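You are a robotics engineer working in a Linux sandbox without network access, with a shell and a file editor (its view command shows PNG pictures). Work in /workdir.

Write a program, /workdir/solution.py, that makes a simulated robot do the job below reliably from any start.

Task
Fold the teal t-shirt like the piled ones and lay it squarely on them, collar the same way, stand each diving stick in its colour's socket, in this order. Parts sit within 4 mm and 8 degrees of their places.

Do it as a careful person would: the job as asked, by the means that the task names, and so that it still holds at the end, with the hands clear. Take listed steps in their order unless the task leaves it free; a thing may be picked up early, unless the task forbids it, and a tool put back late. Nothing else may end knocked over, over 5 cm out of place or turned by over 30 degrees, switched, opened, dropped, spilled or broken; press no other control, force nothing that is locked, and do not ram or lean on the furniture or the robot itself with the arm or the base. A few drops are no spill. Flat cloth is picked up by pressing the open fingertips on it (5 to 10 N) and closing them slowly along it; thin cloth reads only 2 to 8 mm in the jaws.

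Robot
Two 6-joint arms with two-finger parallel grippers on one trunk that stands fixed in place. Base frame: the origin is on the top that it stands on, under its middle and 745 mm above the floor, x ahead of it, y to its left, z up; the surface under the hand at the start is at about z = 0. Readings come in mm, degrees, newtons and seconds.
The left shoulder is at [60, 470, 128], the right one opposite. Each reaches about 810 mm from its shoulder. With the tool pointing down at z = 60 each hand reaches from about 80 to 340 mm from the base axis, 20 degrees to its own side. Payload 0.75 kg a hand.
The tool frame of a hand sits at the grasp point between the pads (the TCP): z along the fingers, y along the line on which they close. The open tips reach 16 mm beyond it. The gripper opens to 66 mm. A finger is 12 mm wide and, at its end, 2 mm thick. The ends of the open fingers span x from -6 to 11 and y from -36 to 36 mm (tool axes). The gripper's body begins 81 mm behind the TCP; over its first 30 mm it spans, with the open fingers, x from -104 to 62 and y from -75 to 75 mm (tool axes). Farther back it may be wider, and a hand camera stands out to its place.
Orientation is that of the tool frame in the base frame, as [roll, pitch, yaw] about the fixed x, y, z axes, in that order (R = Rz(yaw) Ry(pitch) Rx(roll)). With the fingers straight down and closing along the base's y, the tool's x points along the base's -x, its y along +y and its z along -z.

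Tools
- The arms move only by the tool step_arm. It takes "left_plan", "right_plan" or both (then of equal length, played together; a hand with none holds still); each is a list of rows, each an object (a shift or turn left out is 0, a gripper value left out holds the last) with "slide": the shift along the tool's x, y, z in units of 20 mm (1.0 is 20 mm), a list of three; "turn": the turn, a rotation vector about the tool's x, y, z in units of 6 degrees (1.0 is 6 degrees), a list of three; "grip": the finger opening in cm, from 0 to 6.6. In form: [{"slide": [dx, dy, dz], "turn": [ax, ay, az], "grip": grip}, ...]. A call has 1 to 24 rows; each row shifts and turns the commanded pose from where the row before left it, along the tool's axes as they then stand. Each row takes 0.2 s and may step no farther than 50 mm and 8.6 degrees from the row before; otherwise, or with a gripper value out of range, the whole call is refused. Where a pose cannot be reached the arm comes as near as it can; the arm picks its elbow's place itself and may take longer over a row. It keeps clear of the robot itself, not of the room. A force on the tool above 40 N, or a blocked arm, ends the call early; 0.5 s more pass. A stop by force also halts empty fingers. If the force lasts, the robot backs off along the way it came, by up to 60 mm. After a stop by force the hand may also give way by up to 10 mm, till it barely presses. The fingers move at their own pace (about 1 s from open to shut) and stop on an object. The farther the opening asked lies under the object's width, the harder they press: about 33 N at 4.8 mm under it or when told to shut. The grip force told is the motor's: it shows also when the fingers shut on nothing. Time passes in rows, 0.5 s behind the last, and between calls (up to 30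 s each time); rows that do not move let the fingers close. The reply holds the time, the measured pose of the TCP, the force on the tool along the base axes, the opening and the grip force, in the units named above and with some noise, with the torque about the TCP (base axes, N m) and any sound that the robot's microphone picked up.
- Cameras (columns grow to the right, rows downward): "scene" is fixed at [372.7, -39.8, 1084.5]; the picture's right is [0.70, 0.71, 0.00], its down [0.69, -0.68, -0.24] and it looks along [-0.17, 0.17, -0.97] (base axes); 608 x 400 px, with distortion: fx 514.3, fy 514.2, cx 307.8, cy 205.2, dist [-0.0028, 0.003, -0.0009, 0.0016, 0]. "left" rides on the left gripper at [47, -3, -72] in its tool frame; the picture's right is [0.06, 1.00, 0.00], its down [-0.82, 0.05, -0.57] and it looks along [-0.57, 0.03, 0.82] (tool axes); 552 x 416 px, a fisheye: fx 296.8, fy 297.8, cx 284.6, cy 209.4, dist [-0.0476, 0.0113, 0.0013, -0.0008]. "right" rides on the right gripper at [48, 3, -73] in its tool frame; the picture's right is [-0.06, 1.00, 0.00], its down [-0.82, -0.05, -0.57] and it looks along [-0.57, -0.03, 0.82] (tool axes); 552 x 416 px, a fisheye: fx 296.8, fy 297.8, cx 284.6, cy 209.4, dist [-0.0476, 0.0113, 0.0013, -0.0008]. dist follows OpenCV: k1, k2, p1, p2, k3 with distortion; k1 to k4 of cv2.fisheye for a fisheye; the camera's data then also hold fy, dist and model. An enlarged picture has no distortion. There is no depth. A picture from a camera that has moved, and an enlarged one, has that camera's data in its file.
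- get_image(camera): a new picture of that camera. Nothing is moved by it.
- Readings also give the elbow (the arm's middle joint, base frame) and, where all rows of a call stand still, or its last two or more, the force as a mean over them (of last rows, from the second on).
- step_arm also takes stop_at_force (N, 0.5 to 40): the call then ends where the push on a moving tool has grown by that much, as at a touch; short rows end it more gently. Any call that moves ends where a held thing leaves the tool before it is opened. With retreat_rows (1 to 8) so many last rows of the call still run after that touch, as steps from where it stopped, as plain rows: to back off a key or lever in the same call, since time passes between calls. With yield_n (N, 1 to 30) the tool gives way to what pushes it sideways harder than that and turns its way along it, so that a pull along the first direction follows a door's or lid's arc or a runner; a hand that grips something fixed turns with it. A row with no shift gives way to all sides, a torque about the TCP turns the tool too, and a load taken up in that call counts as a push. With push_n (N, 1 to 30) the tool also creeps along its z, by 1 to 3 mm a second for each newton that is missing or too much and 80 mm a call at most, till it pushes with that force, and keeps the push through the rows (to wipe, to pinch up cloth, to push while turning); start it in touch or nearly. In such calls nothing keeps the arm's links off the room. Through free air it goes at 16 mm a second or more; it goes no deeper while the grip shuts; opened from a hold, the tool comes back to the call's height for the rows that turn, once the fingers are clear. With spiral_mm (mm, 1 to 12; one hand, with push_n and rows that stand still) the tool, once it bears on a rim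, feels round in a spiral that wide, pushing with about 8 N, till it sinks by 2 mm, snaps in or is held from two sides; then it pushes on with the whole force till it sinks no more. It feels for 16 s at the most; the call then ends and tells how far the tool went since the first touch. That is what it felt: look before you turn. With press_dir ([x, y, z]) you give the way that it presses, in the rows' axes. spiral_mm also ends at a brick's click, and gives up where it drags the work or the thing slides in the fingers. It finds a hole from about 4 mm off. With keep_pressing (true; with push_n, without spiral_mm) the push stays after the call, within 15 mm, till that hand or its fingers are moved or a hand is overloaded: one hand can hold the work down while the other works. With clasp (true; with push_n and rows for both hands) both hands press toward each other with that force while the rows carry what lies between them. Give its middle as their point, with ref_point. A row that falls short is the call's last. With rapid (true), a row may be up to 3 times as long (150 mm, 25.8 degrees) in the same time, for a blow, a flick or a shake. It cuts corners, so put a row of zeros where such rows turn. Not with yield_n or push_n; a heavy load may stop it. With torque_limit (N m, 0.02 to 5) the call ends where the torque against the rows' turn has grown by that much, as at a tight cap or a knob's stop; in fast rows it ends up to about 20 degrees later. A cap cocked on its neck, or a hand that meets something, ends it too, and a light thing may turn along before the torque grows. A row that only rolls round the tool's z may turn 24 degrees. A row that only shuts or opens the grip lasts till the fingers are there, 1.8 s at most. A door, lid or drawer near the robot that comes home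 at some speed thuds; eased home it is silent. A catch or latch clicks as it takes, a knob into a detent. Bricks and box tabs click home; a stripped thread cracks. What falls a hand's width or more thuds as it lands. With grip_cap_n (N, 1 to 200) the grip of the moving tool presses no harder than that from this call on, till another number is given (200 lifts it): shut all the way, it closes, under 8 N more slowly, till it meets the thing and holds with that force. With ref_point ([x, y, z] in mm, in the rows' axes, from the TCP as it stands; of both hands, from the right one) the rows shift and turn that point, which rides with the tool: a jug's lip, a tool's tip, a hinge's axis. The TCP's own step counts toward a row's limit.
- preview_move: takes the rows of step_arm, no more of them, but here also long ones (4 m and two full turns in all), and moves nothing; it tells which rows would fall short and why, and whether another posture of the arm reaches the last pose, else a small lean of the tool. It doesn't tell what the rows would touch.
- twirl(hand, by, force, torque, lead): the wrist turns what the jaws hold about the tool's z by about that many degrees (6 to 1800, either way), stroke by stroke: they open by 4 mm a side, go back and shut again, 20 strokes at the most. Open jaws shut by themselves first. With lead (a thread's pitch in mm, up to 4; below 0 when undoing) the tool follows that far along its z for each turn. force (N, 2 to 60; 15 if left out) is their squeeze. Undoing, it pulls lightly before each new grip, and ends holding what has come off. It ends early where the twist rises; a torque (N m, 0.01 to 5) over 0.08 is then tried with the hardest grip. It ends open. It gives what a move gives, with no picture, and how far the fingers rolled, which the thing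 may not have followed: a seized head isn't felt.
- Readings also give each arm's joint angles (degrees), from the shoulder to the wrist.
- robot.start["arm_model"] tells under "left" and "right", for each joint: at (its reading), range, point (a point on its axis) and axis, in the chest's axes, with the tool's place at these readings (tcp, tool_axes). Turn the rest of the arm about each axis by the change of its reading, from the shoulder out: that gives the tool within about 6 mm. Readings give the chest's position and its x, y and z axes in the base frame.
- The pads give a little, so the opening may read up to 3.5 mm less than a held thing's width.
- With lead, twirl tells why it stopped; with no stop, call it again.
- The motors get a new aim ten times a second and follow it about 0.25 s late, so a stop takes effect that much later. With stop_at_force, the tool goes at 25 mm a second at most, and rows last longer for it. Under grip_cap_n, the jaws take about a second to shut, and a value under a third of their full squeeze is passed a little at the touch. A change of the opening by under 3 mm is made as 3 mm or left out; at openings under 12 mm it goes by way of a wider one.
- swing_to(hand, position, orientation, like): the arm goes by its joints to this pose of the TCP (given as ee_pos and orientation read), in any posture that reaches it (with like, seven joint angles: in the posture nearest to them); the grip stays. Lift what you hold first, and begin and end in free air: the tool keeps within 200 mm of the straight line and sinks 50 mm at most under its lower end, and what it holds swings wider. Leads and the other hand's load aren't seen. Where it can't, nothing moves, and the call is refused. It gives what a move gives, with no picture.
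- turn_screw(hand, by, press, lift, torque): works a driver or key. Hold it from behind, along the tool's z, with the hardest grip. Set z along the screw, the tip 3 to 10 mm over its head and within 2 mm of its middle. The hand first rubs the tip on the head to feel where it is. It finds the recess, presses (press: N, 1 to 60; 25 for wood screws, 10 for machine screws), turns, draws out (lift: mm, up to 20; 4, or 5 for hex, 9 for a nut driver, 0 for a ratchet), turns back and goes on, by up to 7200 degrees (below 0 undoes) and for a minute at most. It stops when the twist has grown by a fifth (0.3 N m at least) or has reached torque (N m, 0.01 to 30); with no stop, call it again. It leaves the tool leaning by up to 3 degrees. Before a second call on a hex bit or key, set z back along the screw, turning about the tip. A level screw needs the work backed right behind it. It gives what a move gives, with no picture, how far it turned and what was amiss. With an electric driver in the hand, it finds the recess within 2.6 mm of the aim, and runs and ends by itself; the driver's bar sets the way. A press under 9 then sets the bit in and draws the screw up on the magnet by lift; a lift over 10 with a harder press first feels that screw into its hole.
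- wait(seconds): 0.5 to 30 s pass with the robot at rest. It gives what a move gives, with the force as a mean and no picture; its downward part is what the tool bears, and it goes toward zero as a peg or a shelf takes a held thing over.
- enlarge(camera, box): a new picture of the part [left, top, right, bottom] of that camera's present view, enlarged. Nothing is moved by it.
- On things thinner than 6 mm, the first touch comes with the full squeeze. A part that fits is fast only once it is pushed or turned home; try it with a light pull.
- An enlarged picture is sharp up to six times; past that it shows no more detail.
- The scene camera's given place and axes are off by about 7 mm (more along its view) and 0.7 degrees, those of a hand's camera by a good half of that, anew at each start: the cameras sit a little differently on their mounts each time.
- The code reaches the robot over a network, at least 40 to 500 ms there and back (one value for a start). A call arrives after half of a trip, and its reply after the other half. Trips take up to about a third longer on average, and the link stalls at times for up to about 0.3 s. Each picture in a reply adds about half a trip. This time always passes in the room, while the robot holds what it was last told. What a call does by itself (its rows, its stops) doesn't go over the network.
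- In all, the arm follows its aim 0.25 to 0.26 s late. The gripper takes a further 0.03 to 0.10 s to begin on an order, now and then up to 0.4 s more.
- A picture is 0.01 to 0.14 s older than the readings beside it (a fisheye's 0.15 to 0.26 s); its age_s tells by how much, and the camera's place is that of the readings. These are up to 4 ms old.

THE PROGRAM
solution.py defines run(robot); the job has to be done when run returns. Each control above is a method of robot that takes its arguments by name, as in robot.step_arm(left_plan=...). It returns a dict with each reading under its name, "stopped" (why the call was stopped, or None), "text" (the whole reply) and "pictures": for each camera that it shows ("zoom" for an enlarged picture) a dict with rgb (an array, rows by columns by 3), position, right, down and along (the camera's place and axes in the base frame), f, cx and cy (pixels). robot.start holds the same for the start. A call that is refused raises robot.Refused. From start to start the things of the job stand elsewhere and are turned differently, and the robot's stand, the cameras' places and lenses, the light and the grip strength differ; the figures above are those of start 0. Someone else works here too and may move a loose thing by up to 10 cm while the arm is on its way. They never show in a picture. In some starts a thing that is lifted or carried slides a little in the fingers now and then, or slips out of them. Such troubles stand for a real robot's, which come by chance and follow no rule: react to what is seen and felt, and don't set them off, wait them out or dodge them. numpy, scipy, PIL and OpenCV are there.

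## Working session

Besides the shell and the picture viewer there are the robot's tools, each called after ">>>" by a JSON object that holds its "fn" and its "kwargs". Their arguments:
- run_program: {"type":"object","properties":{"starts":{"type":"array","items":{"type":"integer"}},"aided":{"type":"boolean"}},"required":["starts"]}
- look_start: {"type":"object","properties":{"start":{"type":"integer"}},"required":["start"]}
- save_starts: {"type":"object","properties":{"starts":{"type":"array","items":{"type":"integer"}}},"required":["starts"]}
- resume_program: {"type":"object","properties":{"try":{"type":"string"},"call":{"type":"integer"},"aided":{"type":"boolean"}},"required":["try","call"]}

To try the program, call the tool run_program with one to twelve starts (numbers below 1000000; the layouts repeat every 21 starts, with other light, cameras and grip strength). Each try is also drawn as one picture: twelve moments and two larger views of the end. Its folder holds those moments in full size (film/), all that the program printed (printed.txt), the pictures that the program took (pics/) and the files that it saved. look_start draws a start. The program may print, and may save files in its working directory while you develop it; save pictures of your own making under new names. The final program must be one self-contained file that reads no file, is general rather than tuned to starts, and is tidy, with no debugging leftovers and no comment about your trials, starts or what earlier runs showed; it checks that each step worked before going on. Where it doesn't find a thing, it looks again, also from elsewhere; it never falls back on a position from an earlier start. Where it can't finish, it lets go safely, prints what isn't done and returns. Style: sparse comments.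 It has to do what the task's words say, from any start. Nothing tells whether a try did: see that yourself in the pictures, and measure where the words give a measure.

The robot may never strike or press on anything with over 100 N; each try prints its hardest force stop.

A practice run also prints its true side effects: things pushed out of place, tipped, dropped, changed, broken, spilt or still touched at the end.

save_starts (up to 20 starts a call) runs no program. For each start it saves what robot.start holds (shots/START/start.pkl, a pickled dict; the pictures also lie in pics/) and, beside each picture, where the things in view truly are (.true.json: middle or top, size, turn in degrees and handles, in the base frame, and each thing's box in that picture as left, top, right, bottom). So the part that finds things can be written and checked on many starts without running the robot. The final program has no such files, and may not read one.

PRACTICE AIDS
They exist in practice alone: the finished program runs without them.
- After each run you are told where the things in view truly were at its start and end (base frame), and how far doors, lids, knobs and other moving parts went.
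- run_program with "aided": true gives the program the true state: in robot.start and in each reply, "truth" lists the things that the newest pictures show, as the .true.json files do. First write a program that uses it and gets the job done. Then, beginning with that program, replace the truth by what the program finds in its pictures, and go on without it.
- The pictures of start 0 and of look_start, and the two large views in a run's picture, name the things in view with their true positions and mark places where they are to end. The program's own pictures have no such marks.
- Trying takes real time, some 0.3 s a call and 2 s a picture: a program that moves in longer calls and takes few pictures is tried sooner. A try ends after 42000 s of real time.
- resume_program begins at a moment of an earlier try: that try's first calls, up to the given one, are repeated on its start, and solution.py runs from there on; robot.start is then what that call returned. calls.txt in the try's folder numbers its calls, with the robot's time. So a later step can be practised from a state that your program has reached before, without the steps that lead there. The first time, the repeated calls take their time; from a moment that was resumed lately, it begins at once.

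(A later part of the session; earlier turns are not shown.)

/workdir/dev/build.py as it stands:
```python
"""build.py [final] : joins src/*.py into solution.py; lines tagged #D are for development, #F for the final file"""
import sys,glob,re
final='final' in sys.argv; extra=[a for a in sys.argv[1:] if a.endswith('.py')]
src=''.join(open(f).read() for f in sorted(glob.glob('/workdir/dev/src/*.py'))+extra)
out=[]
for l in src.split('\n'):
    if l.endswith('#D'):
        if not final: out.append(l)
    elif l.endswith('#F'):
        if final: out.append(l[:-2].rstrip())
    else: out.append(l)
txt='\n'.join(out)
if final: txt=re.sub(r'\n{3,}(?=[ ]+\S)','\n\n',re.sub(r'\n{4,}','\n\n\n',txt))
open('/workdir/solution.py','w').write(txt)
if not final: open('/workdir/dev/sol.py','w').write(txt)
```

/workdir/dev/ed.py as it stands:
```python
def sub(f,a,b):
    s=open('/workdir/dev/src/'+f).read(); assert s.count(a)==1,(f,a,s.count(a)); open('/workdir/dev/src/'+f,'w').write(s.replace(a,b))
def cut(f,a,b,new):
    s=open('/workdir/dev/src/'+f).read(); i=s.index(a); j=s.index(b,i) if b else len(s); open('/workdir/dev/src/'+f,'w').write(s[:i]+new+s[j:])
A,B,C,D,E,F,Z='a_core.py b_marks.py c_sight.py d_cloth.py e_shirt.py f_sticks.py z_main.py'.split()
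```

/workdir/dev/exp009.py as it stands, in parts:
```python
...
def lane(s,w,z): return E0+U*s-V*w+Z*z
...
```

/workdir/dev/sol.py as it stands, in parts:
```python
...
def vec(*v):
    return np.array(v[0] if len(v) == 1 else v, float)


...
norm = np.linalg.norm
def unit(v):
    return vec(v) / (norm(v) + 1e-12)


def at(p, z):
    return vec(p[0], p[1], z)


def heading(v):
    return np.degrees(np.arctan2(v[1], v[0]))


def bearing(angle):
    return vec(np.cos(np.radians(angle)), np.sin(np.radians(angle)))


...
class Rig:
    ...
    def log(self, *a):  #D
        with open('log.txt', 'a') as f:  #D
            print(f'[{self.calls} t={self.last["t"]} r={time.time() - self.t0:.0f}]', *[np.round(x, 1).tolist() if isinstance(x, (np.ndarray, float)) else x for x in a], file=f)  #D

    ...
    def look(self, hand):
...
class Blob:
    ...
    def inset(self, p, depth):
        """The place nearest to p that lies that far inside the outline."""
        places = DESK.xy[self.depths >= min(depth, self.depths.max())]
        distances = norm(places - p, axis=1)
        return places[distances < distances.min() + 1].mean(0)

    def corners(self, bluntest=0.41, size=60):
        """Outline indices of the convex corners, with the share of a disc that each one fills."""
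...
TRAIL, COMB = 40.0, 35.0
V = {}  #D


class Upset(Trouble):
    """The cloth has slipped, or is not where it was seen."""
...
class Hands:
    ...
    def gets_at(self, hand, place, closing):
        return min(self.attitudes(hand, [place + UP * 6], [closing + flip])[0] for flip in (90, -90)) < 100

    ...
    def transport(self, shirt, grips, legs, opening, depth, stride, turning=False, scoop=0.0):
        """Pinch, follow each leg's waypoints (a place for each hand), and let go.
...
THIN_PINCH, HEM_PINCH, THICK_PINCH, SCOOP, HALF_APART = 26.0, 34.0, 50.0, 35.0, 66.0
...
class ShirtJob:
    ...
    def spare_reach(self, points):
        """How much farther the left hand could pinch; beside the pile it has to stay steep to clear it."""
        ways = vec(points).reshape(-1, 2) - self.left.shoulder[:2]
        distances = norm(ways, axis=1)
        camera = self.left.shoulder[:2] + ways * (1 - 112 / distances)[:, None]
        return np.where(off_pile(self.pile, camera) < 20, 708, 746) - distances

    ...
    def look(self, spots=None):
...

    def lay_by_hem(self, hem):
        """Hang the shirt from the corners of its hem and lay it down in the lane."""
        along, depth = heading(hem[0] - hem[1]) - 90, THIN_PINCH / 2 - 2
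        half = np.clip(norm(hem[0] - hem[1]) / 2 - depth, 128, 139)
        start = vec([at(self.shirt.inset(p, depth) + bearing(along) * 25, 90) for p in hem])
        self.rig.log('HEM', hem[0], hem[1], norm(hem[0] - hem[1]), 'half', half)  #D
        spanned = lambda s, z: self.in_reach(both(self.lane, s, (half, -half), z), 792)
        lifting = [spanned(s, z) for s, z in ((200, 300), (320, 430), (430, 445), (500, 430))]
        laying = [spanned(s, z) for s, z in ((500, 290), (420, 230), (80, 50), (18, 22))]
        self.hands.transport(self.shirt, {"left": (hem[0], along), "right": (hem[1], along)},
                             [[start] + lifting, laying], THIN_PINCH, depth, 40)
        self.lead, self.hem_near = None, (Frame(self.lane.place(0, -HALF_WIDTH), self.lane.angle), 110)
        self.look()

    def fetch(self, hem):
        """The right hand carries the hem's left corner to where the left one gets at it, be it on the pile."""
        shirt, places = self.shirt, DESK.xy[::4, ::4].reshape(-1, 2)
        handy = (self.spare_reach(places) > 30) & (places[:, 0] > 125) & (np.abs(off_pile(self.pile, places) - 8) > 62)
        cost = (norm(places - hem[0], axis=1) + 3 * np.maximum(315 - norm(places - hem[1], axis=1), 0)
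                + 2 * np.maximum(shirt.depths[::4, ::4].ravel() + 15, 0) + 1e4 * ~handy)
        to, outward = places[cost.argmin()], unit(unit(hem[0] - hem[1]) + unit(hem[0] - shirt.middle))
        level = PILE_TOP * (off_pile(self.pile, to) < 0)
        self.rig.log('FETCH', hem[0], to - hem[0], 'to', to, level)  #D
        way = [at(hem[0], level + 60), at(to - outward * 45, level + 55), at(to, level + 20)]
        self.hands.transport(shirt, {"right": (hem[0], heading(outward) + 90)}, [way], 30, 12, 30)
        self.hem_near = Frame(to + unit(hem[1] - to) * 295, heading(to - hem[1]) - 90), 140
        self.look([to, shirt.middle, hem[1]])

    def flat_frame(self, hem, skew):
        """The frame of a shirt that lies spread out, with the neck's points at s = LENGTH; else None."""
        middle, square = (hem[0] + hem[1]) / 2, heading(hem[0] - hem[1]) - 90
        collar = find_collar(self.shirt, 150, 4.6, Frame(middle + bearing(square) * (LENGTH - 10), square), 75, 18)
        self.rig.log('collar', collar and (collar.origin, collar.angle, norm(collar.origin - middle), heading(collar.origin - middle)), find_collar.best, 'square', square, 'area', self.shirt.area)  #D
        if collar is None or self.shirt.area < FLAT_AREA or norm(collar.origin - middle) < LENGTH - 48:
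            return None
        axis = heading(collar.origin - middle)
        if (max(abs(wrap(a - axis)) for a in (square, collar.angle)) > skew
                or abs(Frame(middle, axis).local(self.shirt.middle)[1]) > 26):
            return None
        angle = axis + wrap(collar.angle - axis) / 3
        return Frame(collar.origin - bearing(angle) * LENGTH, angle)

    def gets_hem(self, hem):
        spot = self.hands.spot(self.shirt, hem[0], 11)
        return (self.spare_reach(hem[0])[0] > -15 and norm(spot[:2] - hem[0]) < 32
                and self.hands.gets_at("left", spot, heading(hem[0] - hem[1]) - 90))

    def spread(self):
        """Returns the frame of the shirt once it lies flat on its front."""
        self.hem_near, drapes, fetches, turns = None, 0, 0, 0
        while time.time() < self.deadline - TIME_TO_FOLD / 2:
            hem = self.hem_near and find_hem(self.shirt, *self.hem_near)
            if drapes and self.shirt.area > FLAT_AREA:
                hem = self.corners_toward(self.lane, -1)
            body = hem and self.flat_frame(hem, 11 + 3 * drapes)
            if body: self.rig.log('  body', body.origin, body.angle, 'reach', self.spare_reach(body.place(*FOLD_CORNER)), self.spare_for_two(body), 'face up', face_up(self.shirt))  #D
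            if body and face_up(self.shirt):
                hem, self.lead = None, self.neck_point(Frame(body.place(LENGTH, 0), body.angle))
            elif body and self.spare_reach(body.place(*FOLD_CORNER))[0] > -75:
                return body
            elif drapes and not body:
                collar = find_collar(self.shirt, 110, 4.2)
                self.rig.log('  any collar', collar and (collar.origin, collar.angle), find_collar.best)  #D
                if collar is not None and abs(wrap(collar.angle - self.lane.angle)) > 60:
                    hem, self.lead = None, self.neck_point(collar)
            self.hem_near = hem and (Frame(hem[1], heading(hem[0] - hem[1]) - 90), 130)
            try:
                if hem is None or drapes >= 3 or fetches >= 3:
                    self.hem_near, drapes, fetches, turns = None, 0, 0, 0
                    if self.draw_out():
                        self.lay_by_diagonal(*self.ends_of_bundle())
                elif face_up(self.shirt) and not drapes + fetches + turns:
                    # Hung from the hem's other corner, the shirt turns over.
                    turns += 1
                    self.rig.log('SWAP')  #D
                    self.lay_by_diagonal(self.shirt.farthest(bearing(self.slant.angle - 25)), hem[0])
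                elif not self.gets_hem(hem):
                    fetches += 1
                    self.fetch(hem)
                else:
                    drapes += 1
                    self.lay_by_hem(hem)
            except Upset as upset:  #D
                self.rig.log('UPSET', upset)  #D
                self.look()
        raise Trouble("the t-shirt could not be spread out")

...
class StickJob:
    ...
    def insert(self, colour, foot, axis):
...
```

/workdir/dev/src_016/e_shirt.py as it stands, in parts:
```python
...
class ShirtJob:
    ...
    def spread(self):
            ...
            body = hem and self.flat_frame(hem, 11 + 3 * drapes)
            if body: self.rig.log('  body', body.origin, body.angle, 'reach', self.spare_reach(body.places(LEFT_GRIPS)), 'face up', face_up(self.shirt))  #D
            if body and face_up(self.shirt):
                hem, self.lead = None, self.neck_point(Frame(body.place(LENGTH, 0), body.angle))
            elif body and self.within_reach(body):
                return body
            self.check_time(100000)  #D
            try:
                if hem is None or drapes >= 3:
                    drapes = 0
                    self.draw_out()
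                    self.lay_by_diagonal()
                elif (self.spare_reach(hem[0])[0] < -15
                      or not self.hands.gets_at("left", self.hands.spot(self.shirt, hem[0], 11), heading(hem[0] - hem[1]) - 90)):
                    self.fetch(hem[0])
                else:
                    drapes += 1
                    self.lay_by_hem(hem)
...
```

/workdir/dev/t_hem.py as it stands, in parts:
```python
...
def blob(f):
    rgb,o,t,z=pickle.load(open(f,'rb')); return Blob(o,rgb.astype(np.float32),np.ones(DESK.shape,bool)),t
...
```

```bash
cd /workdir/dev; grep -A14 -m1 FETCH /tmp/fake_start12/log.txt | cut -c1-200; cat > /tmp/t5.py <<'E'
import sys; sys.path.insert(0,'/workdir/dev')
from t_hem import *
ims=[]
for k in (12,10,2):
    fs=sorted(glob.glob(f'/tmp/fake_start{k}/s*.pkl'))[3:5]
    for f in fs:
        sh,t=blob(f); print(f,sh.area,[(sh.outline[i].round().tolist(),round(float(s),2)) for i,s in sh.corners()])
        im=sh.rgb[50:330,100:450,::-1].astype(np.uint8); ims.append(im)
cv2.imwrite('/tmp/o.png',np.vstack([np.hstack(ims[0::2]),np.hstack(ims[1::2])]))
E
python /tmp/t5.py
```

```text
[84 t=124.0 r=24] FETCH [70.7, -260.0] [101.3, 128.0] to [172.0, -132.0] 42.0
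[84 t=124.0 r=24]   plan right cost 0.5 far 211 dips [90, 90, 90, 90, 90, 90, 90] trail 0
[86 t=127.1 r=24]   hover right [-0.0, 65.5, -73.9] edge off 2.0 shift [1.7, -0.3]
[87 t=128.2 r=24]    want right [87.0, -261.0, 2.0] at [87.0, -261.0, 2.0]
[88 t=130.7 r=24] shut r:[87, -261, 2] F[-1, 0, 0] w3 g0.0 
[89 t=131.6 r=24] shut again r:[87, -261, 2] F[-1, 0, 0] w3 g0.0 
[90 t=132.7 r=24] shut anew r:[87, -261, 2] F[-1, 0, 0] w3 g0.0 
[91 t=133.8 r=24] shut anew r:[87, -261, 2] F[-1, 0, 0] w3 g0.0 
[92 t=136.9 r=24] carried r:[172, -132, 67] F[-1, 0, 0] w3 g0.0 
[92 t=136.9 r=24]    goal [172.0, -132.0, 62.0] off [0.0, -0.0, 5.0]
[100 t=146.0 r=25] survey right 3 area 58320 cut 0
[100 t=146.0 r=25] DRAW OUT right [452.2, -100.4] 26.8 lead [452.8, -110.2] collar 4.590734 [0, 0]
[102 t=148.9 r=25]   hover right [-0.0, 83.1, 17.7] edge off 2.0 shift [-2.7, 0.0]
[103 t=150.0 r=25]    want right [427.3, -106.0, 2.0] at [427.3, -106.0, 2.0]
[104 t=152.5 r=25] shut r:[427, -106, 2] F[-1, 0, 0] w3 g0.0 
/tmp/fake_start12/s060.pkl 47852.0 [([354.0, -561.0], 0.31), ([473.0, -416.0], 0.3), ([423.0, -120.0], 0.23), ([276.0, -519.0], 0.33)]
/tmp/fake_start12/s084.pkl 82860.0 [([71.0, -260.0], 0.31), ([235.0, -484.0], 0.26), ([455.0, -104.0], 0.32), ([314.0, -7.0], 0.28), ([240.0, -69.0], 0.3)]
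/tmp/fake_start10/s060.pkl 47952.0 [([283.0, -476.0], 0.34), ([354.0, -524.0], 0.32), ([487.0, -391.0], 0.28), ([465.0, -90.0], 0.24)]
/tmp/fake_start10/s082.pkl 82312.0 [([263.0, -455.0], 0.26), ([485.0, -74.0], 0.32), ([343.0, 23.0], 0.31), ([270.0, -39.0], 0.29), ([101.0, -230.0], 0.31)]
/tmp/fake_start2/s058.pkl 47936.0 [([343.0, -532.0], 0.31), ([463.0, -385.0], 0.3), ([412.0, -90.0], 0.23), ([267.0, -490.0], 0.34)]
/tmp/fake_start2/s080.pkl 82688.0 [([246.0, -454.0], 0.24), ([502.0, -92.0], 0.31), ([367.0, 15.0], 0.3), ([290.0, -40.0], 0.27), ([105.0, -215.0], 0.3)]
```

View /tmp/o.png

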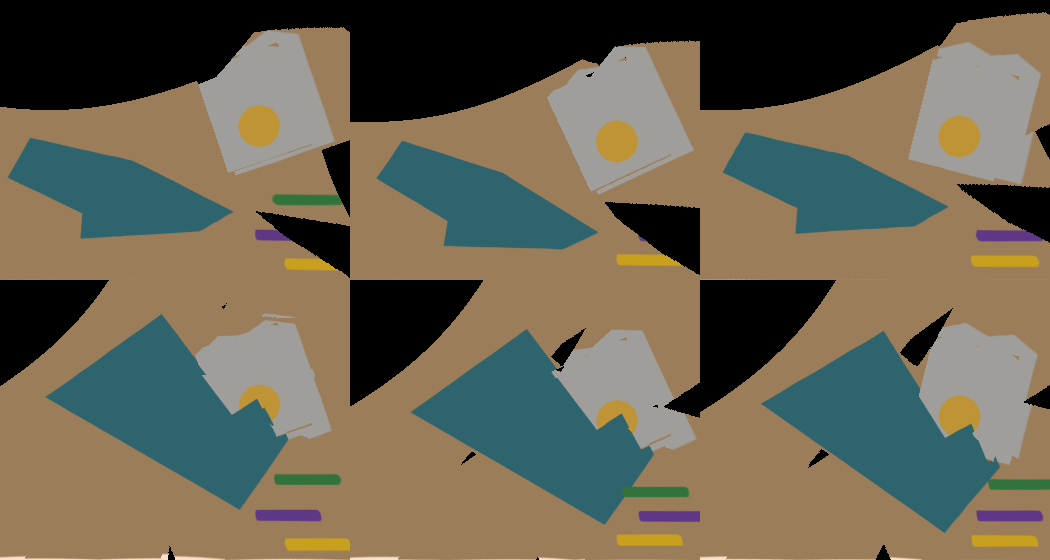

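```bash
cd /workdir/dev; cat > /tmp/e3.py <<'E'
import sys; sys.path.insert(0,'/workdir/dev')
from ed import *
cut(E,"        way = [at(hem[0], level + 60)","    def flat_frame(",'''        way = [at(hem[0], level + 60), at(to - outward * 70, level + 75), at(to, level + 20)]
        self.hands.transport(shirt, {"right": (hem[0], heading(outward) + 90)}, [way], 30, 12, 30)
        shirt = self.look([to, shirt.middle, hem[1]])
        corners = shirt.outline[[i for i, _ in shirt.corners(0.45)]]
        gaps = cdist([to + outward * 12, to + unit(hem[1] - to) * min(norm(hem[1] - to), 290)], corners)
        self.rig.log('  fetched', gaps.min(1))  #D
        if (gaps.min(1) > (45, 90)).any():
            raise Upset("the hem was lost")
        return corners[gaps.argmin(1)]

''')
sub(E,'''        """The right hand carries the hem's left corner to where the left one gets at it, be it on the pile."""''','''        """The right hand takes the hem's left corner to the left hand, if need be onto the pile; returns the hem."""''')
cut(E,"    def lay_by_hem(","        start = vec([at(self.shirt.inset",'''    def lay_by_hem(self, hem):
        """Hang the shirt from the corners of its hem and lay it down in the lane."""
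        depth = THIN_PINCH / 2 - 2
        half, spot = np.clip(norm(hem[0] - hem[1]) / 2 - depth, 128, 139), self.hands.spot(self.shirt, hem[0], depth)
        if (self.spare_reach(hem[0])[0] < -15 or norm(spot[:2] - hem[0]) > 32
                or not self.hands.gets_at("left", spot, heading(hem[0] - hem[1]) - 90)):
            hem = self.fetch(hem)
        along = heading(hem[0] - hem[1]) - 90
''')
sub(E,"at(self.shirt.inset(p, depth) + bearing(along) * 25, 90)","at(self.shirt.inset(p, depth) + bearing(along) * 25, 100)")
cut(E,"    def gets_hem(","    def spread(","")
sub(E,"self.hem_near, drapes, fetches, turns = None, 0, 0, 0\n        while","self.hem_near, drapes, turns = None, 0, 0\n        while")
sub(E,'''                if hem is None or drapes >= 3 or fetches >= 3:
                    self.hem_near, drapes, fetches, turns = None, 0, 0, 0''','''                if hem is None or drapes >= 3:
                    self.hem_near, drapes, turns = None, 0, 0''')
sub(E,"not drapes + fetches + turns:","not drapes + turns:")
sub(E,'''                elif not self.gets_hem(hem):
                    fetches += 1
                    self.fetch(hem)
''','')
E
python /tmp/e3.py; python build.py; sed -i 's/^        elif .lay_by_diagonal. in st/        elif "lay_by_diagonal" in st/' fake3.py; (timeout 500 python fake3.py 12 > /tmp/f1.txt 2>&1 &  timeout 500 python fake3.py 10 > /tmp/f2.txt 2>&1; wait); cat /tmp/f1.txt /tmp/f2.txt | cut -c1-200 | tail -30; for k in 12 10; do echo == $k; grep -A2 -E 'FETCH|fetched|HEM|UPSET|TROUBLE|SWAP|Error' /tmp/fake_start$k/log.txt | cut -c1-170 | head -12; done
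```

```text
12 end 761.7 True
10 end 767.9 True
== 12
[84 t=124.0 r=19] FETCH [70.7, -260.0] [101.3, 128.0] to [172.0, -132.0] 42.0
[84 t=124.0 r=20]   plan right cost 0.6 far 211 dips [90, 90, 90, 90, 90, 90, 90, 90] trail 0
[86 t=127.3 r=20]   hover right [-0.0, 65.5, 106.1] edge off 2.0 shift [0.0, 0.0]
--
[100 t=146.6 r=20]   fetched [9.1, 4.4]
[100 t=146.6 r=20] HEM [160.5, -136.4] [220.4, -413.6] 283.6 half 128.1
[100 t=146.6 r=21]   plan left cost 67.6 far 625 dips [70, 70, 70, 62, 56, 50, 38, 30, 20, 5, 5, -9, -10, 5, 5, 5, 19, 30, 38, 50, 56, 62, 62, 62, 62] trail 0
[100 t=146.6 r=22]   plan right cost 33.6 far 184 dips [90, 90, 90, 90, 90, 90, 90, 70, 70, 50, 30, 30, 10, 30, 30, 30, 50, 70, 70, 90, 90, 90, 90, 90, 70] trail -20
--
[316 t=474.4 r=34] FETCH [70.7, -260.0] [101.3, 128.0] to [172.0, -132.0] 42.0
[316 t=474.4 r=34]   plan right cost 0.6 far 211 dips [90, 90, 90, 90, 90, 90, 90, 90] trail 0
[318 t=477.7 r=34]   hover right [-0.0, 65.5, 106.1] edge off 2.0 shift [0.0, 0.0]
== 10
[82 t=120.9 r=19] FETCH [100.7, -229.4] [111.3, 105.4] to [212.0, -124.0] 42.0
[82 t=120.9 r=20]   plan right cost 0.5 far 246 dips [90, 90, 90, 90, 90, 90, 90, 90] trail 0
[84 t=123.8 r=20]   hover right [-0.1, 64.3, 100.2] edge off 2.0 shift [0.0, 0.0]
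--
[98 t=142.9 r=20]   fetched [7.4, 3.2]
[98 t=142.9 r=20] HEM [201.6, -126.7] [256.8, -407.3] 286.0 half 128.3
[98 t=142.9 r=21]   plan left cost 69.4 far 623 dips [70, 70, 70, 62, 56, 44, 38, 30, 20, 5, 5, -8, -9, 4, 4, 19, 28, 35, 44, 50, 50, 56, 56, 56, 56] trail 0
[98 t=142.9 r=21]   plan right cost 33.6 far 220 dips [90, 90, 90, 90, 90, 90, 90, 70, 70, 50, 30, 30, 10, 30, 30, 30, 50, 70, 90, 90, 90, 90, 90, 90, 70] trail -20
--
[317 t=474.3 r=33] FETCH [100.7, -229.4] [111.3, 105.4] to [212.0, -124.0] 42.0
[317 t=474.3 r=33]   plan right cost 0.5 far 246 dips [90, 90, 90, 90, 90, 90, 90, 90] trail 0
[319 t=477.2 r=33]   hover right [-0.1, 64.3, 100.2] edge off 2.0 shift [0.0, 0.0]
```

```bash
cd /workdir/dev; python - <<'E'
from ed import *
sub(E,"if (gaps.min(1) > (45, 90)).any():","if (gaps.min(1, initial=np.inf) > (45, 90)).any():")
sub(E,"self.rig.log('  fetched', gaps.min(1))","self.rig.log('  fetched', gaps.min(1, initial=np.inf))")
sub(D,"V = {}  #D\n","")
E
grep -n "V\[" src/*.py; python build.py; (timeout 500 python fake3.py 1 sticks > /tmp/f1.txt 2>&1 &  timeout 500 python fake3.py 3 > /tmp/f2.txt 2>&1; wait); cat /tmp/f1.txt /tmp/f2.txt | cut -c1-200 | tail; grep -c "in hand" /tmp/fake_start1/log.txt; grep -E "Error|TROUBLE" /tmp/fake_start{1,3}/log.txt | head -5 | cut -c1-200; cp -r src src_024
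```

```text
EXC AttributeError("'ShirtJob' object has no attribute 'shirt'") [('run', 1860), ('__init__', 1096)]
Not done (diving sticks): not standing in their sockets: the pink, yellow, purple, green, blue, red stick
1 end 761.0 0
3 end 643.4 True
120
/tmp/fake_start1/log.txt:AttributeError: 'ShirtJob' object has no attribute 'shirt'
/tmp/fake_start1/log.txt:[580 t=758.2 r=37] TROUBLE not standing in their sockets: the pink, yellow, purple, green, blue, red stick
```

>>> {"fn": "run_program", "kwargs": {"starts": [211,212,213,214,217,219,220,221,222,224,227,230], "aided": true}}

```text
start 211: the program ran to its end; ended at 844 s after 497 calls; force stops 0; side effects: none; picture: runs/024_start211/film.png
truly, at the start (base frame, mm): teal t-shirt middle [274.0, -259.0, 26.0], its own corners (two of the hem, then the upper outer ends) [[256.0, -263.0, 1.0], [315.0, -293.0, 1.0], [353.0, -312.0, 5.0], [179.0, -234.0, 1.0]], the middle of its top edge [337.0, -356.0, 1.0], 24% lying open; red diving stick middle [469.0, 310.0, 8.0], turned -30.0 degrees; yellow diving stick middle [526.0, 62.0, 8.0], turned 125.0 degrees; green diving stick middle [382.0, 171.0, 8.0], turned -25.0 degrees; blue diving stick middle [532.0, 211.0, 8.0], turned 6.0 degrees; pink diving stick middle [409.0, 328.0, 8.0], turned 38.0 degrees; purple diving stick middle [466.0, 144.0, 8.0], turned 148.0 degrees; folded white t-shirt middle [210.0, 43.0, 31.0], turned 94.0 degrees; folded orange t-shirt middle [208.0, 49.0, 10.0], turned 92.0 degrees; diving stick stand middle [295.0, 335.0, 18.0], turned -180.0 degrees
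truly, at the end (base frame, mm): teal t-shirt middle [226.0, 58.0, 53.0], its own corners (two of the hem, then the upper outer ends) [[154.0, 13.0, 56.0], [147.0, 136.0, 38.0], [182.0, 204.0, 4.0], [201.0, 40.0, 55.0]], the middle of its top edge [110.0, 39.0, 45.0], 32% lying open; red diving stick middle [346.0, 359.0, 66.0], turned -130.0 degrees; yellow diving stick middle [296.0, 359.0, 66.0], turned -120.0 degrees; green diving stick middle [246.0, 360.0, 66.0], turned -100.0 degrees; blue diving stick middle [344.0, 309.0, 66.0], turned 78.0 degrees; pink diving stick middle [296.0, 309.0, 66.0], turned -150.0 degrees; purple diving stick middle [244.0, 310.0, 66.0], turned 30.0 degrees; diving stick stand middle [296.0, 335.0, 18.0], turned 180.0 degrees
Not done (t-shirt): the t-shirt does not lie neatly on the pile

start 212: the program ran to its end; ended at 681 s after 376 calls; force stops 0; side effects: none; picture: runs/024_start212/film.png
truly, at the start (base frame, mm): teal t-shirt middle [340.0, -396.0, 26.0], its own corners (two of the hem, then the upper outer ends) [[322.0, -392.0, 1.0], [364.0, -444.0, 1.0], [392.0, -476.0, 5.0], [264.0, -334.0, 1.0]], the middle of its top edge [359.0, -510.0, 1.0], 24% lying open; red diving stick middle [469.0, 210.0, 8.0], turned -30.0 degrees; yellow diving stick middle [519.0, 25.0, 8.0], turned 142.0 degrees; green diving stick middle [407.0, 59.0, 8.0], turned -17.0 degrees; blue diving stick middle [512.0, 196.0, 8.0], turned 12.0 degrees; pink diving stick middle [411.0, 208.0, 8.0], turned 29.0 degrees; purple diving stick middle [469.0, 35.0, 8.0], turned 173.0 degrees; folded white t-shirt middle [228.0, -49.0, 31.0], turned 76.0 degrees; folded orange t-shirt middle [232.0, -40.0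, 10.0], turned 74.0 degrees; diving stick stand middle [295.0, 235.0, 18.0], turned -180.0 degrees
truly, at the end (base frame, mm): teal t-shirt middle [262.0, -42.0, 57.0], its own corners (two of the hem, then the upper outer ends) [[154.0, -93.0, 51.0], [266.0, 51.0, 44.0], [251.0, -35.0, 51.0], [241.0, -20.0, 52.0]], the middle of its top edge [131.0, -2.0, 43.0], 31% lying open; red diving stick middle [346.0, 258.0, 66.0], turned -140.0 degrees; yellow diving stick middle [296.0, 258.0, 66.0], turned -139.0 degrees; green diving stick middle [245.0, 259.0, 66.0], turned 30.0 degrees; blue diving stick middle [345.0, 209.0, 66.0], turned -90.0 degrees; pink diving stick middle [296.0, 209.0, 66.0], turned -160.0 degrees; purple diving stick middle [245.0, 208.0, 66.0], turned -9.0 degrees
Not done (t-shirt): the t-shirt does not lie neatly on the pile

start 213: the program ran to its end; ended at 2494 s after 1242 calls; force stops 0; side effects: none; picture: runs/024_start213/film.png
truly, at the start (base frame, mm): teal t-shirt middle [328.0, -341.0, 26.0], its own corners (two of the hem, then the upper outer ends) [[309.0, -339.0, 1.0], [357.0, -386.0, 1.0], [387.0, -415.0, 5.0], [245.0, -287.0, 1.0]], the middle of its top edge [358.0, -452.0, 1.0], 24% lying open; red diving stick middle [411.0, 279.0, 8.0], turned -27.0 degrees; yellow diving stick middle [471.0, 65.0, 8.0], turned 140.0 degrees; green diving stick middle [375.0, 121.0, 8.0], turned -15.0 degrees; blue diving stick middle [468.0, 268.0, 8.0], turned 17.0 degrees; pink diving stick middle [369.0, 260.0, 8.0], turned 32.0 degrees; purple diving stick middle [383.0, -14.0, 8.0], turned -175.0 degrees; folded white t-shirt middle [212.0, 83.0, 31.0], turned 94.0 degrees; diving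 stick stand middle [245.0, 285.0, 18.0], turned -180.0 degrees; folded orange t-shirt middle [210.0, 89.0, 10.0], turned 92.0 degrees
truly, at the end (base frame, mm): teal t-shirt middle [227.0, 95.0, 55.0], its own corners (two of the hem, then the upper outer ends) [[135.0, 13.0, 46.0], [155.0, 173.0, 45.0], [138.0, 152.0, 43.0], [197.0, 63.0, 54.0]], the middle of its top edge [113.0, 73.0, 43.0], 31% lying open; red diving stick middle [295.0, 307.0, 66.0], turned -150.0 degrees; yellow diving stick middle [246.0, 308.0, 66.0], turned 173.0 degrees; green diving stick middle [196.0, 308.0, 66.0], turned -68.0 degrees; blue diving stick middle [295.0, 256.0, 66.0], turned 69.0 degrees; pink diving stick middle [246.0, 257.0, 66.0], turned -141.0 degrees; purple diving stick middle [413.0, -36.0, 8.0], turned 29.0 degrees; diving stick stand middle [246.0, 282.0, 18.0], turned 180.0 degrees
Not done (t-shirt): the t-shirt does not lie neatly on the pile
Not done (diving sticks): not standing in their sockets: the purple stick

start 214: the program ran to its end; ended at 850 s after 500 calls; force stops 0; side effects: none; picture: runs/024_start214/film.png
truly, at the start (base frame, mm): teal t-shirt middle [342.0, -219.0, 26.0], its own corners (two of the hem, then the upper outer ends) [[323.0, -220.0, 1.0], [377.0, -260.0, 1.0], [411.0, -284.0, 5.0], [253.0, -177.0, 1.0]], the middle of its top edge [387.0, -325.0, 1.0], 24% lying open; red diving stick middle [456.0, 319.0, 8.0], turned -34.0 degrees; yellow diving stick middle [521.0, 144.0, 8.0], turned 132.0 degrees; green diving stick middle [407.0, 153.0, 8.0], turned -3.0 degrees; blue diving stick middle [511.0, 347.0, 8.0], turned -5.0 degrees; pink diving stick middle [403.0, 304.0, 8.0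], turned 53.0 degrees; purple diving stick middle [466.0, 106.0, 8.0], turned 159.0 degrees; folded white t-shirt middle [203.0, 113.0, 31.0], turned 93.0 degrees; folded orange t-shirt middle [202.0, 120.0, 10.0], turned 91.0 degrees; diving stick stand middle [295.0, 335.0, 18.0], turned -180.0 degrees
truly, at the end (base frame, mm): teal t-shirt middle [215.0, 128.0, 57.0], its own corners (two of the hem, then the upper outer ends) [[132.0, 75.0, 43.0], [144.0, 216.0, 26.0], [144.0, 226.0, 64.0], [150.0, 121.0, 45.0]], the middle of its top edge [103.0, 114.0, 52.0], 29% lying open; red diving stick middle [346.0, 360.0, 66.0], turned -130.0 degrees; yellow diving stick middle [296.0, 359.0, 66.0], turned -129.0 degrees; green diving stick middle [246.0, 360.0, 66.0], turned -100.0 degrees; blue diving stick middle [346.0, 310.0, 66.0], turned -90.0 degrees; pink diving stick middle [295.0, 310.0, 66.0], turned -149.0 degrees; purple diving stick middle [245.0, 310.0, 66.0], turned 2.0 degrees; diving stick stand middle [295.0, 335.0, 18.0], turned 180.0 degrees
Not done (t-shirt): the t-shirt does not lie neatly on the pile

start 217: the program ran to its end; ended at 755 s after 422 calls; force stops 0; side effects: none; picture: runs/024_start217/film.png
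truly, at the start (base frame, mm): teal t-shirt middle [315.0, -267.0, 26.0], its own corners (two of the hem, then the upper outer ends) [[296.0, -268.0, 1.0], [348.0, -309.0, 1.0], [382.0, -335.0, 5.0], [226.0, -223.0, 1.0]], the middle of its top edge [357.0, -374.0, 1.0], 24% lying open; red diving stick middle [456.0, 309.0, 8.0], turned -29.0 degrees; yellow diving stick middle [520.0, 110.0, 8.0], turned 113.0 degrees; green diving stick middle [419.0, 51.0, 8.0], turned -14.0 degrees; blue diving stick middle [504.0, 354.0, 8.0], turned 15.0 degrees; pink diving stick middle [403.0, 356.0, 8.0], turned 21.0 degrees; purple diving stick middle [466.0, 115.0, 8.0], turned 165.0 degrees; folded white t-shirt middle [243.0, 78.0, 31.0], turned 86.0 degrees; folded orange t-shirt middle [245.0, 91.0, 10.0], turned 83.0 degrees; diving stick stand middle [295.0, 335.0, 18.0], turned -180.0 degrees
truly, at the end (base frame, mm): teal t-shirt middle [297.0, -240.0, 16.0], its own corners (two of the hem, then the upper outer ends) [[440.0, -106.0, 1.0], [406.0, -219.0, 2.0], [99.0, -197.0, 7.0], [310.0, -363.0, 57.0]], the middle of its top edge [232.0, -352.0, 9.0], 46% lying open; red diving stick middle [344.0, 361.0, 66.0], turned -130.0 degrees; yellow diving stick middle [295.0, 361.0, 66.0], turned -130.0 degrees; green diving stick middle [245.0, 360.0, 66.0], turned -100.0 degrees; blue diving stick middle [345.0, 310.0, 66.0], turned -90.0 degrees; pink diving stick middle [296.0, 310.0, 66.0], turned -150.0 degrees; purple diving stick middle [246.0, 311.0, 66.0], turned 10.0 degrees; diving stick stand middle [295.0, 335.0, 18.0], turned -180.0 degrees
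Not done (t-shirt): the t-shirt could not be spread out

start 219: the program ran to its end; ended at 706 s after 349 calls; force stops 0; side effects: none; picture: runs/024_start219/film.png
truly, at the start (base frame, mm): teal t-shirt middle [336.0, -294.0, 26.0], its own corners (two of the hem, then the upper outer ends) [[318.0, -291.0, 1.0], [361.0, -342.0, 1.0], [388.0, -374.0, 5.0], [259.0, -233.0, 1.0]], the middle of its top edge [356.0, -408.0, 1.0], 24% lying open; red diving stick middle [460.0, 200.0, 8.0], turned -34.0 degrees; yellow diving stick middle [527.0, 49.0, 8.0], turned 117.0 degrees; green diving stick middle [425.0, 51.0, 8.0], turned -8.0 degrees; blue diving stick middle [528.0, 219.0, 8.0], turned 10.0 degrees; pink diving stick middle [416.0, 249.0, 8.0], turned 54.0 degrees; purple diving stick middle [483.0, 38.0, 8.0], turned 161.0 degrees; diving stick stand middle [295.0, 235.0, 18.0], turned -180.0 degrees; folded white t-shirt middle [217.0, -27.0, 31.0], turned 82.0 degrees; folded orange t-shirt middle [220.0, -13.0, 10.0], turned 79.0 degrees
truly, at the end (base frame, mm): teal t-shirt middle [246.0, -21.0, 54.0], its own corners (two of the hem, then the upper outer ends) [[117.0, -98.0, 58.0], [153.0, 87.0, 37.0], [200.0, -42.0, 52.0], [236.0, 32.0, 51.0]], the middle of its top edge [139.0, -28.0, 46.0], 28% lying open; red diving stick middle [345.0, 260.0, 66.0], turned -156.0 degrees; yellow diving stick middle [295.0, 260.0, 66.0], turned -140.0 degrees; green diving stick middle [245.0, 260.0, 66.0], turned -88.0 degrees; blue diving stick middle [345.0, 211.0, 66.0], turned -90.0 degrees; pink diving stick middle [295.0, 210.0, 66.0], turned -160.0 degrees; purple diving stick middle [245.0, 211.0, 66.0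], turned 10.0 degrees
Not done (t-shirt): the t-shirt does not lie neatly on the pile

start 220: the program ran to its end; ended at 615 s after 385 calls; force stops 0; side effects: none; picture: runs/024_start220/film.png
truly, at the start (base frame, mm): teal t-shirt middle [311.0, -397.0, 26.0], its own corners (two of the hem, then the upper outer ends) [[293.0, -394.0, 1.0], [338.0, -443.0, 1.0], [367.0, -474.0, 5.0], [231.0, -339.0, 1.0]], the middle of its top edge [337.0, -509.0, 1.0], 24% lying open; red diving stick middle [469.0, 210.0, 8.0], turned -30.0 degrees; yellow diving stick middle [517.0, 15.0, 8.0], turned 115.0 degrees; green diving stick middle [421.0, 27.0, 8.0], turned -13.0 degrees; blue diving stick middle [516.0, 198.0, 8.0], turned 2.0 degrees; pink diving stick middle [414.0, 202.0, 8.0], turned 52.0 degrees; purple diving stick middle [470.0, 60.0, 8.0], turned 162.0 degrees; diving stick stand middle [295.0, 235.0, 18.0], turned -180.0 degrees; folded white t-shirt middle [240.0, -64.0, 31.0], turned 115.0 degrees; folded orange t-shirt middle [237.0, -54.0, 10.0], turned 112.0 degrees
truly, at the end (base frame, mm): teal t-shirt middle [247.0, -29.0, 52.0], its own corners (two of the hem, then the upper outer ends) [[150.0, -72.0, 44.0], [181.0, 51.0, 8.0], [164.0, 1.0, 50.0], [217.0, -28.0, 46.0]], the middle of its top edge [124.0, -72.0, 37.0], 29% lying open; red diving stick middle [346.0, 260.0, 66.0], turned -151.0 degrees; yellow diving stick middle [295.0, 259.0, 66.0], turned -139.0 degrees; green diving stick middle [245.0, 261.0, 66.0], turned 59.0 degrees; blue diving stick middle [346.0, 210.0, 66.0], turned -91.0 degrees; pink diving stick middle [296.0, 209.0, 66.0], turned -161.0 degrees; purple diving stick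 middle [245.0, 210.0, 66.0], turned 8.0 degrees
Not done (t-shirt): the t-shirt does not lie neatly on the pile

start 221: the program ran to its end; ended at 896 s after 550 calls; force stops 0; side effects: none; picture: runs/024_start221/film.png
truly, at the start (base frame, mm): teal t-shirt middle [376.0, -153.0, 26.0], its own corners (two of the hem, then the upper outer ends) [[357.0, -155.0, 1.0], [414.0, -191.0, 1.0], [450.0, -212.0, 5.0], [283.0, -119.0, 1.0]], the middle of its top edge [430.0, -255.0, 1.0], 24% lying open; red diving stick middle [459.0, 369.0, 8.0], turned -34.0 degrees; yellow diving stick middle [518.0, 158.0, 8.0], turned 132.0 degrees; green diving stick middle [427.0, 201.0, 8.0], turned -17.0 degrees; blue diving stick middle [507.0, 351.0, 8.0], turned -2.0 degrees; pink diving stick middle [419.0, 377.0, 8.0], turned 27.0 degrees; purple diving stick middle [470.0, 210.0, 8.0], turned 162.0 degrees; diving stick stand middle [295.0, 385.0, 18.0], turned -180.0 degrees; folded white t-shirt middle [240.0, 145.0, 31.0], turned 123.0 degrees; folded orange t-shirt middle [238.0, 156.0, 10.0], turned 121.0 degrees
truly, at the end (base frame, mm): teal t-shirt middle [257.0, 160.0, 59.0], its own corners (two of the hem, then the upper outer ends) [[226.0, 92.0, 47.0], [154.0, 163.0, 43.0], [201.0, 168.0, 69.0], [282.0, 90.0, 53.0]], the middle of its top edge [130.0, 163.0, 45.0], 24% lying open; red diving stick middle [346.0, 410.0, 66.0], turned -120.0 degrees; yellow diving stick middle [296.0, 410.0, 66.0], turned -110.0 degrees; green diving stick middle [245.0, 410.0, 66.0], turned -91.0 degrees; blue diving stick middle [346.0, 360.0, 66.0], turned -90.0 degrees; pink diving stick middle [296.0, 360.0, 66.0], turned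 -141.0 degrees; purple diving stick middle [245.0, 361.0, 66.0], turned 29.0 degrees; diving stick stand middle [295.0, 385.0, 18.0], turned 180.0 degrees
Not done (t-shirt): the t-shirt does not lie neatly on the pile

start 222: the program ran to its end; ended at 655 s after 377 calls; force stops 0; side effects: none; picture: runs/024_start222/film.png
truly, at the start (base frame, mm): teal t-shirt middle [291.0, -343.0, 26.0], its own corners (two of the hem, then the upper outer ends) [[272.0, -337.0, 1.0], [311.0, -392.0, 1.0], [335.0, -426.0, 5.0], [219.0, -274.0, 1.0]], the middle of its top edge [300.0, -457.0, 1.0], 24% lying open; red diving stick middle [469.0, 210.0, 8.0], turned -30.0 degrees; yellow diving stick middle [526.0, 53.0, 8.0], turned 124.0 degrees; green diving stick middle [397.0, 31.0, 8.0], turned 4.0 degrees; blue diving stick middle [517.0, 226.0, 8.0], turned 7.0 degrees; pink diving stick middle [416.0, 225.0, 8.0], turned 46.0 degrees; purple diving stick middle [468.0, -7.0, 8.0], turned 161.0 degrees; diving stick stand middle [295.0, 235.0, 18.0], turned -180.0 degrees; folded white t-shirt middle [207.0, -74.0, 31.0], turned 109.0 degrees; folded orange t-shirt middle [204.0, -69.0, 10.0], turned 107.0 degrees
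truly, at the end (base frame, mm): teal t-shirt middle [230.0, -85.0, 52.0], its own corners (two of the hem, then the upper outer ends) [[152.0, -180.0, 40.0], [113.0, 2.0, 15.0], [196.0, -124.0, 58.0], [231.0, -9.0, 52.0]], the middle of its top edge [128.0, -147.0, 43.0], 32% lying open; red diving stick middle [344.0, 260.0, 66.0], turned -141.0 degrees; yellow diving stick middle [294.0, 259.0, 66.0], turned -139.0 degrees; green diving stick middle [244.0, 258.0, 66.0], turned 70.0 degrees; blue diving stick middle [345.0, 210.0, 66.0], turned -91.0 degrees; pink diving stick middle [295.0, 208.0, 66.0], turned -160.0 degrees; purple diving stick middle [245.0, 208.0, 66.0], turned 9.0 degrees
Not done (t-shirt): the t-shirt does not lie neatly on the pile

start 224: the program ran to its end; ended at 729 s after 428 calls; force stops 0; side effects: none; picture: runs/024_start224/film.png
truly, at the start (base frame, mm): teal t-shirt middle [375.0, -334.0, 26.0], its own corners (two of the hem, then the upper outer ends) [[356.0, -335.0, 1.0], [411.0, -372.0, 1.0], [447.0, -395.0, 5.0], [283.0, -296.0, 1.0]], the middle of its top edge [425.0, -437.0, 1.0], 24% lying open; red diving stick middle [461.0, 286.0, 8.0], turned -34.0 degrees; yellow diving stick middle [523.0, 63.0, 8.0], turned 148.0 degrees; green diving stick middle [424.0, 66.0, 8.0], turned -11.0 degrees; blue diving stick middle [506.0, 281.0, 8.0], turned 1.0 degrees; pink diving stick middle [401.0, 305.0, 8.0], turned 40.0 degrees; purple diving stick middle [472.0, 79.0, 8.0], turned 160.0 degrees; folded white t-shirt middle [261.0, 93.0, 31.0], turned 93.0 degrees; folded orange t-shirt middle [260.0, 100.0, 10.0], turned 91.0 degrees; diving stick stand middle [295.0, 285.0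, 18.0], turned -180.0 degrees
truly, at the end (base frame, mm): teal t-shirt middle [318.0, -181.0, 9.0], its own corners (two of the hem, then the upper outer ends) [[377.0, -87.0, 2.0], [480.0, -98.0, 12.0], [254.0, -44.0, 1.0], [282.0, -425.0, 12.0]], the middle of its top edge [135.0, -222.0, 4.0], 65% lying open; red diving stick middle [346.0, 310.0, 66.0], turned -140.0 degrees; yellow diving stick middle [296.0, 309.0, 66.0], turned -139.0 degrees; green diving stick middle [245.0, 310.0, 66.0], turned -102.0 degrees; blue diving stick middle [346.0, 260.0, 66.0], turned -90.0 degrees; pink diving stick middle [296.0, 260.0, 66.0], turned -150.0 degrees; purple diving stick middle [245.0, 261.0, 66.0], turned 0.0 degrees; diving stick stand middle [295.0, 285.0, 18.0], turned -180.0 degrees
Not done (t-shirt): the t-shirt could not be spread out

start 227: the program ran to its end; ended at 872 s after 496 calls; force stops 0; side effects: none; picture: runs/024_start227/film.png
truly, at the start (base frame, mm): teal t-shirt middle [298.0, -63.0, 26.0], its own corners (two of the hem, then the upper outer ends) [[280.0, -67.0, 1.0], [339.0, -98.0, 1.0], [377.0, -117.0, 5.0], [203.0, -36.0, 1.0]], the middle of its top edge [360.0, -161.0, 1.0], 24% lying open; red diving stick middle [419.0, 460.0, 8.0], turned -30.0 degrees; yellow diving stick middle [469.0, 306.0, 8.0], turned 138.0 degrees; green diving stick middle [318.0, 198.0, 8.0], turned -23.0 degrees; blue diving stick middle [467.0, 455.0, 8.0], turned 3.0 degrees; pink diving stick middle [377.0, 456.0, 8.0], turned 90.0 degrees; purple diving stick middle [313.0, 336.0, 8.0], turned 144.0 degrees; diving stick stand middle [245.0, 485.0, 18.0], turned -180.0 degrees; folded white t-shirt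 middle [93.0, 193.0, 31.0], turned 97.0 degrees; folded orange t-shirt middle [91.0, 197.0, 10.0], turned 94.0 degrees
truly, at the end (base frame, mm): teal t-shirt middle [118.0, 192.0, 58.0], its own corners (two of the hem, then the upper outer ends) [[34.0, 125.0, 43.0], [47.0, 268.0, 44.0], [86.0, 158.0, 69.0], [78.0, 101.0, 59.0]], the middle of its top edge [4.0, 192.0, 43.0], 27% lying open; red diving stick middle [295.0, 510.0, 66.0], turned -109.0 degrees; yellow diving stick middle [244.0, 509.0, 66.0], turned -100.0 degrees; green diving stick middle [196.0, 509.0, 66.0], turned -73.0 degrees; blue diving stick middle [296.0, 459.0, 66.0], turned 102.0 degrees; pink diving stick middle [246.0, 460.0, 66.0], turned -169.0 degrees; purple diving stick middle [194.0, 460.0, 66.0], turned 107.0 degrees; diving stick stand middle [245.0, 485.0, 18.0], turned -180.0 degrees
Not done (t-shirt): the t-shirt does not lie neatly on the pile

start 230: the program ran to its end; ended at 769 s after 449 calls; force stops 0; side effects: none; picture: runs/024_start230/film.png
truly, at the start (base frame, mm): teal t-shirt middle [271.0, -137.0, 26.0], its own corners (two of the hem, then the upper outer ends) [[252.0, -133.0, 1.0], [294.0, -185.0, 1.0], [320.0, -218.0, 5.0], [195.0, -73.0, 1.0]], the middle of its top edge [287.0, -251.0, 1.0], 24% lying open; red diving stick middle [411.0, 460.0, 8.0], turned -29.0 degrees; yellow diving stick middle [467.0, 304.0, 8.0], turned 138.0 degrees; green diving stick middle [357.0, 251.0, 8.0], turned -5.0 degrees; blue diving stick middle [479.0, 491.0, 8.0], turned 9.0 degrees; pink diving stick middle [365.0, 435.0, 8.0], turned 37.0 degrees; purple diving stick middle [421.0, 290.0, 8.0], turned 169.0 degrees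; folded white t-shirt middle [188.0, 233.0, 31.0], turned 97.0 degrees; folded orange t-shirt middle [186.0, 238.0, 10.0], turned 94.0 degrees; diving stick stand middle [245.0, 485.0, 18.0], turned -180.0 degrees
truly, at the end (base frame, mm): teal t-shirt middle [313.0, -163.0, 6.0], its own corners (two of the hem, then the upper outer ends) [[91.0, -300.0, 5.0], [89.0, -30.0, 3.0], [438.0, 12.0, 23.0], [436.0, -342.0, 6.0]], the middle of its top edge [509.0, -150.0, 5.0], 84% lying open; red diving stick middle [297.0, 512.0, 66.0], turned -101.0 degrees; yellow diving stick middle [245.0, 511.0, 66.0], turned -82.0 degrees; green diving stick middle [195.0, 510.0, 66.0], turned -92.0 degrees; blue diving stick middle [294.0, 461.0, 66.0], turned 89.0 degrees; pink diving stick middle [247.0, 461.0, 66.0], turned -91.0 degrees; purple diving stick middle [197.0, 460.0, 66.0], turned 99.0 degrees; diving stick stand middle [245.0, 486.0, 18.0], turned -180.0 degrees; folded white t-shirt middle [188.0, 233.0, 31.0], turned 97.0 degrees; folded orange t-shirt middle [186.0, 238.0, 10.0], turned 94.0 degrees
Not done (t-shirt): the t-shirt could not be spread out
```

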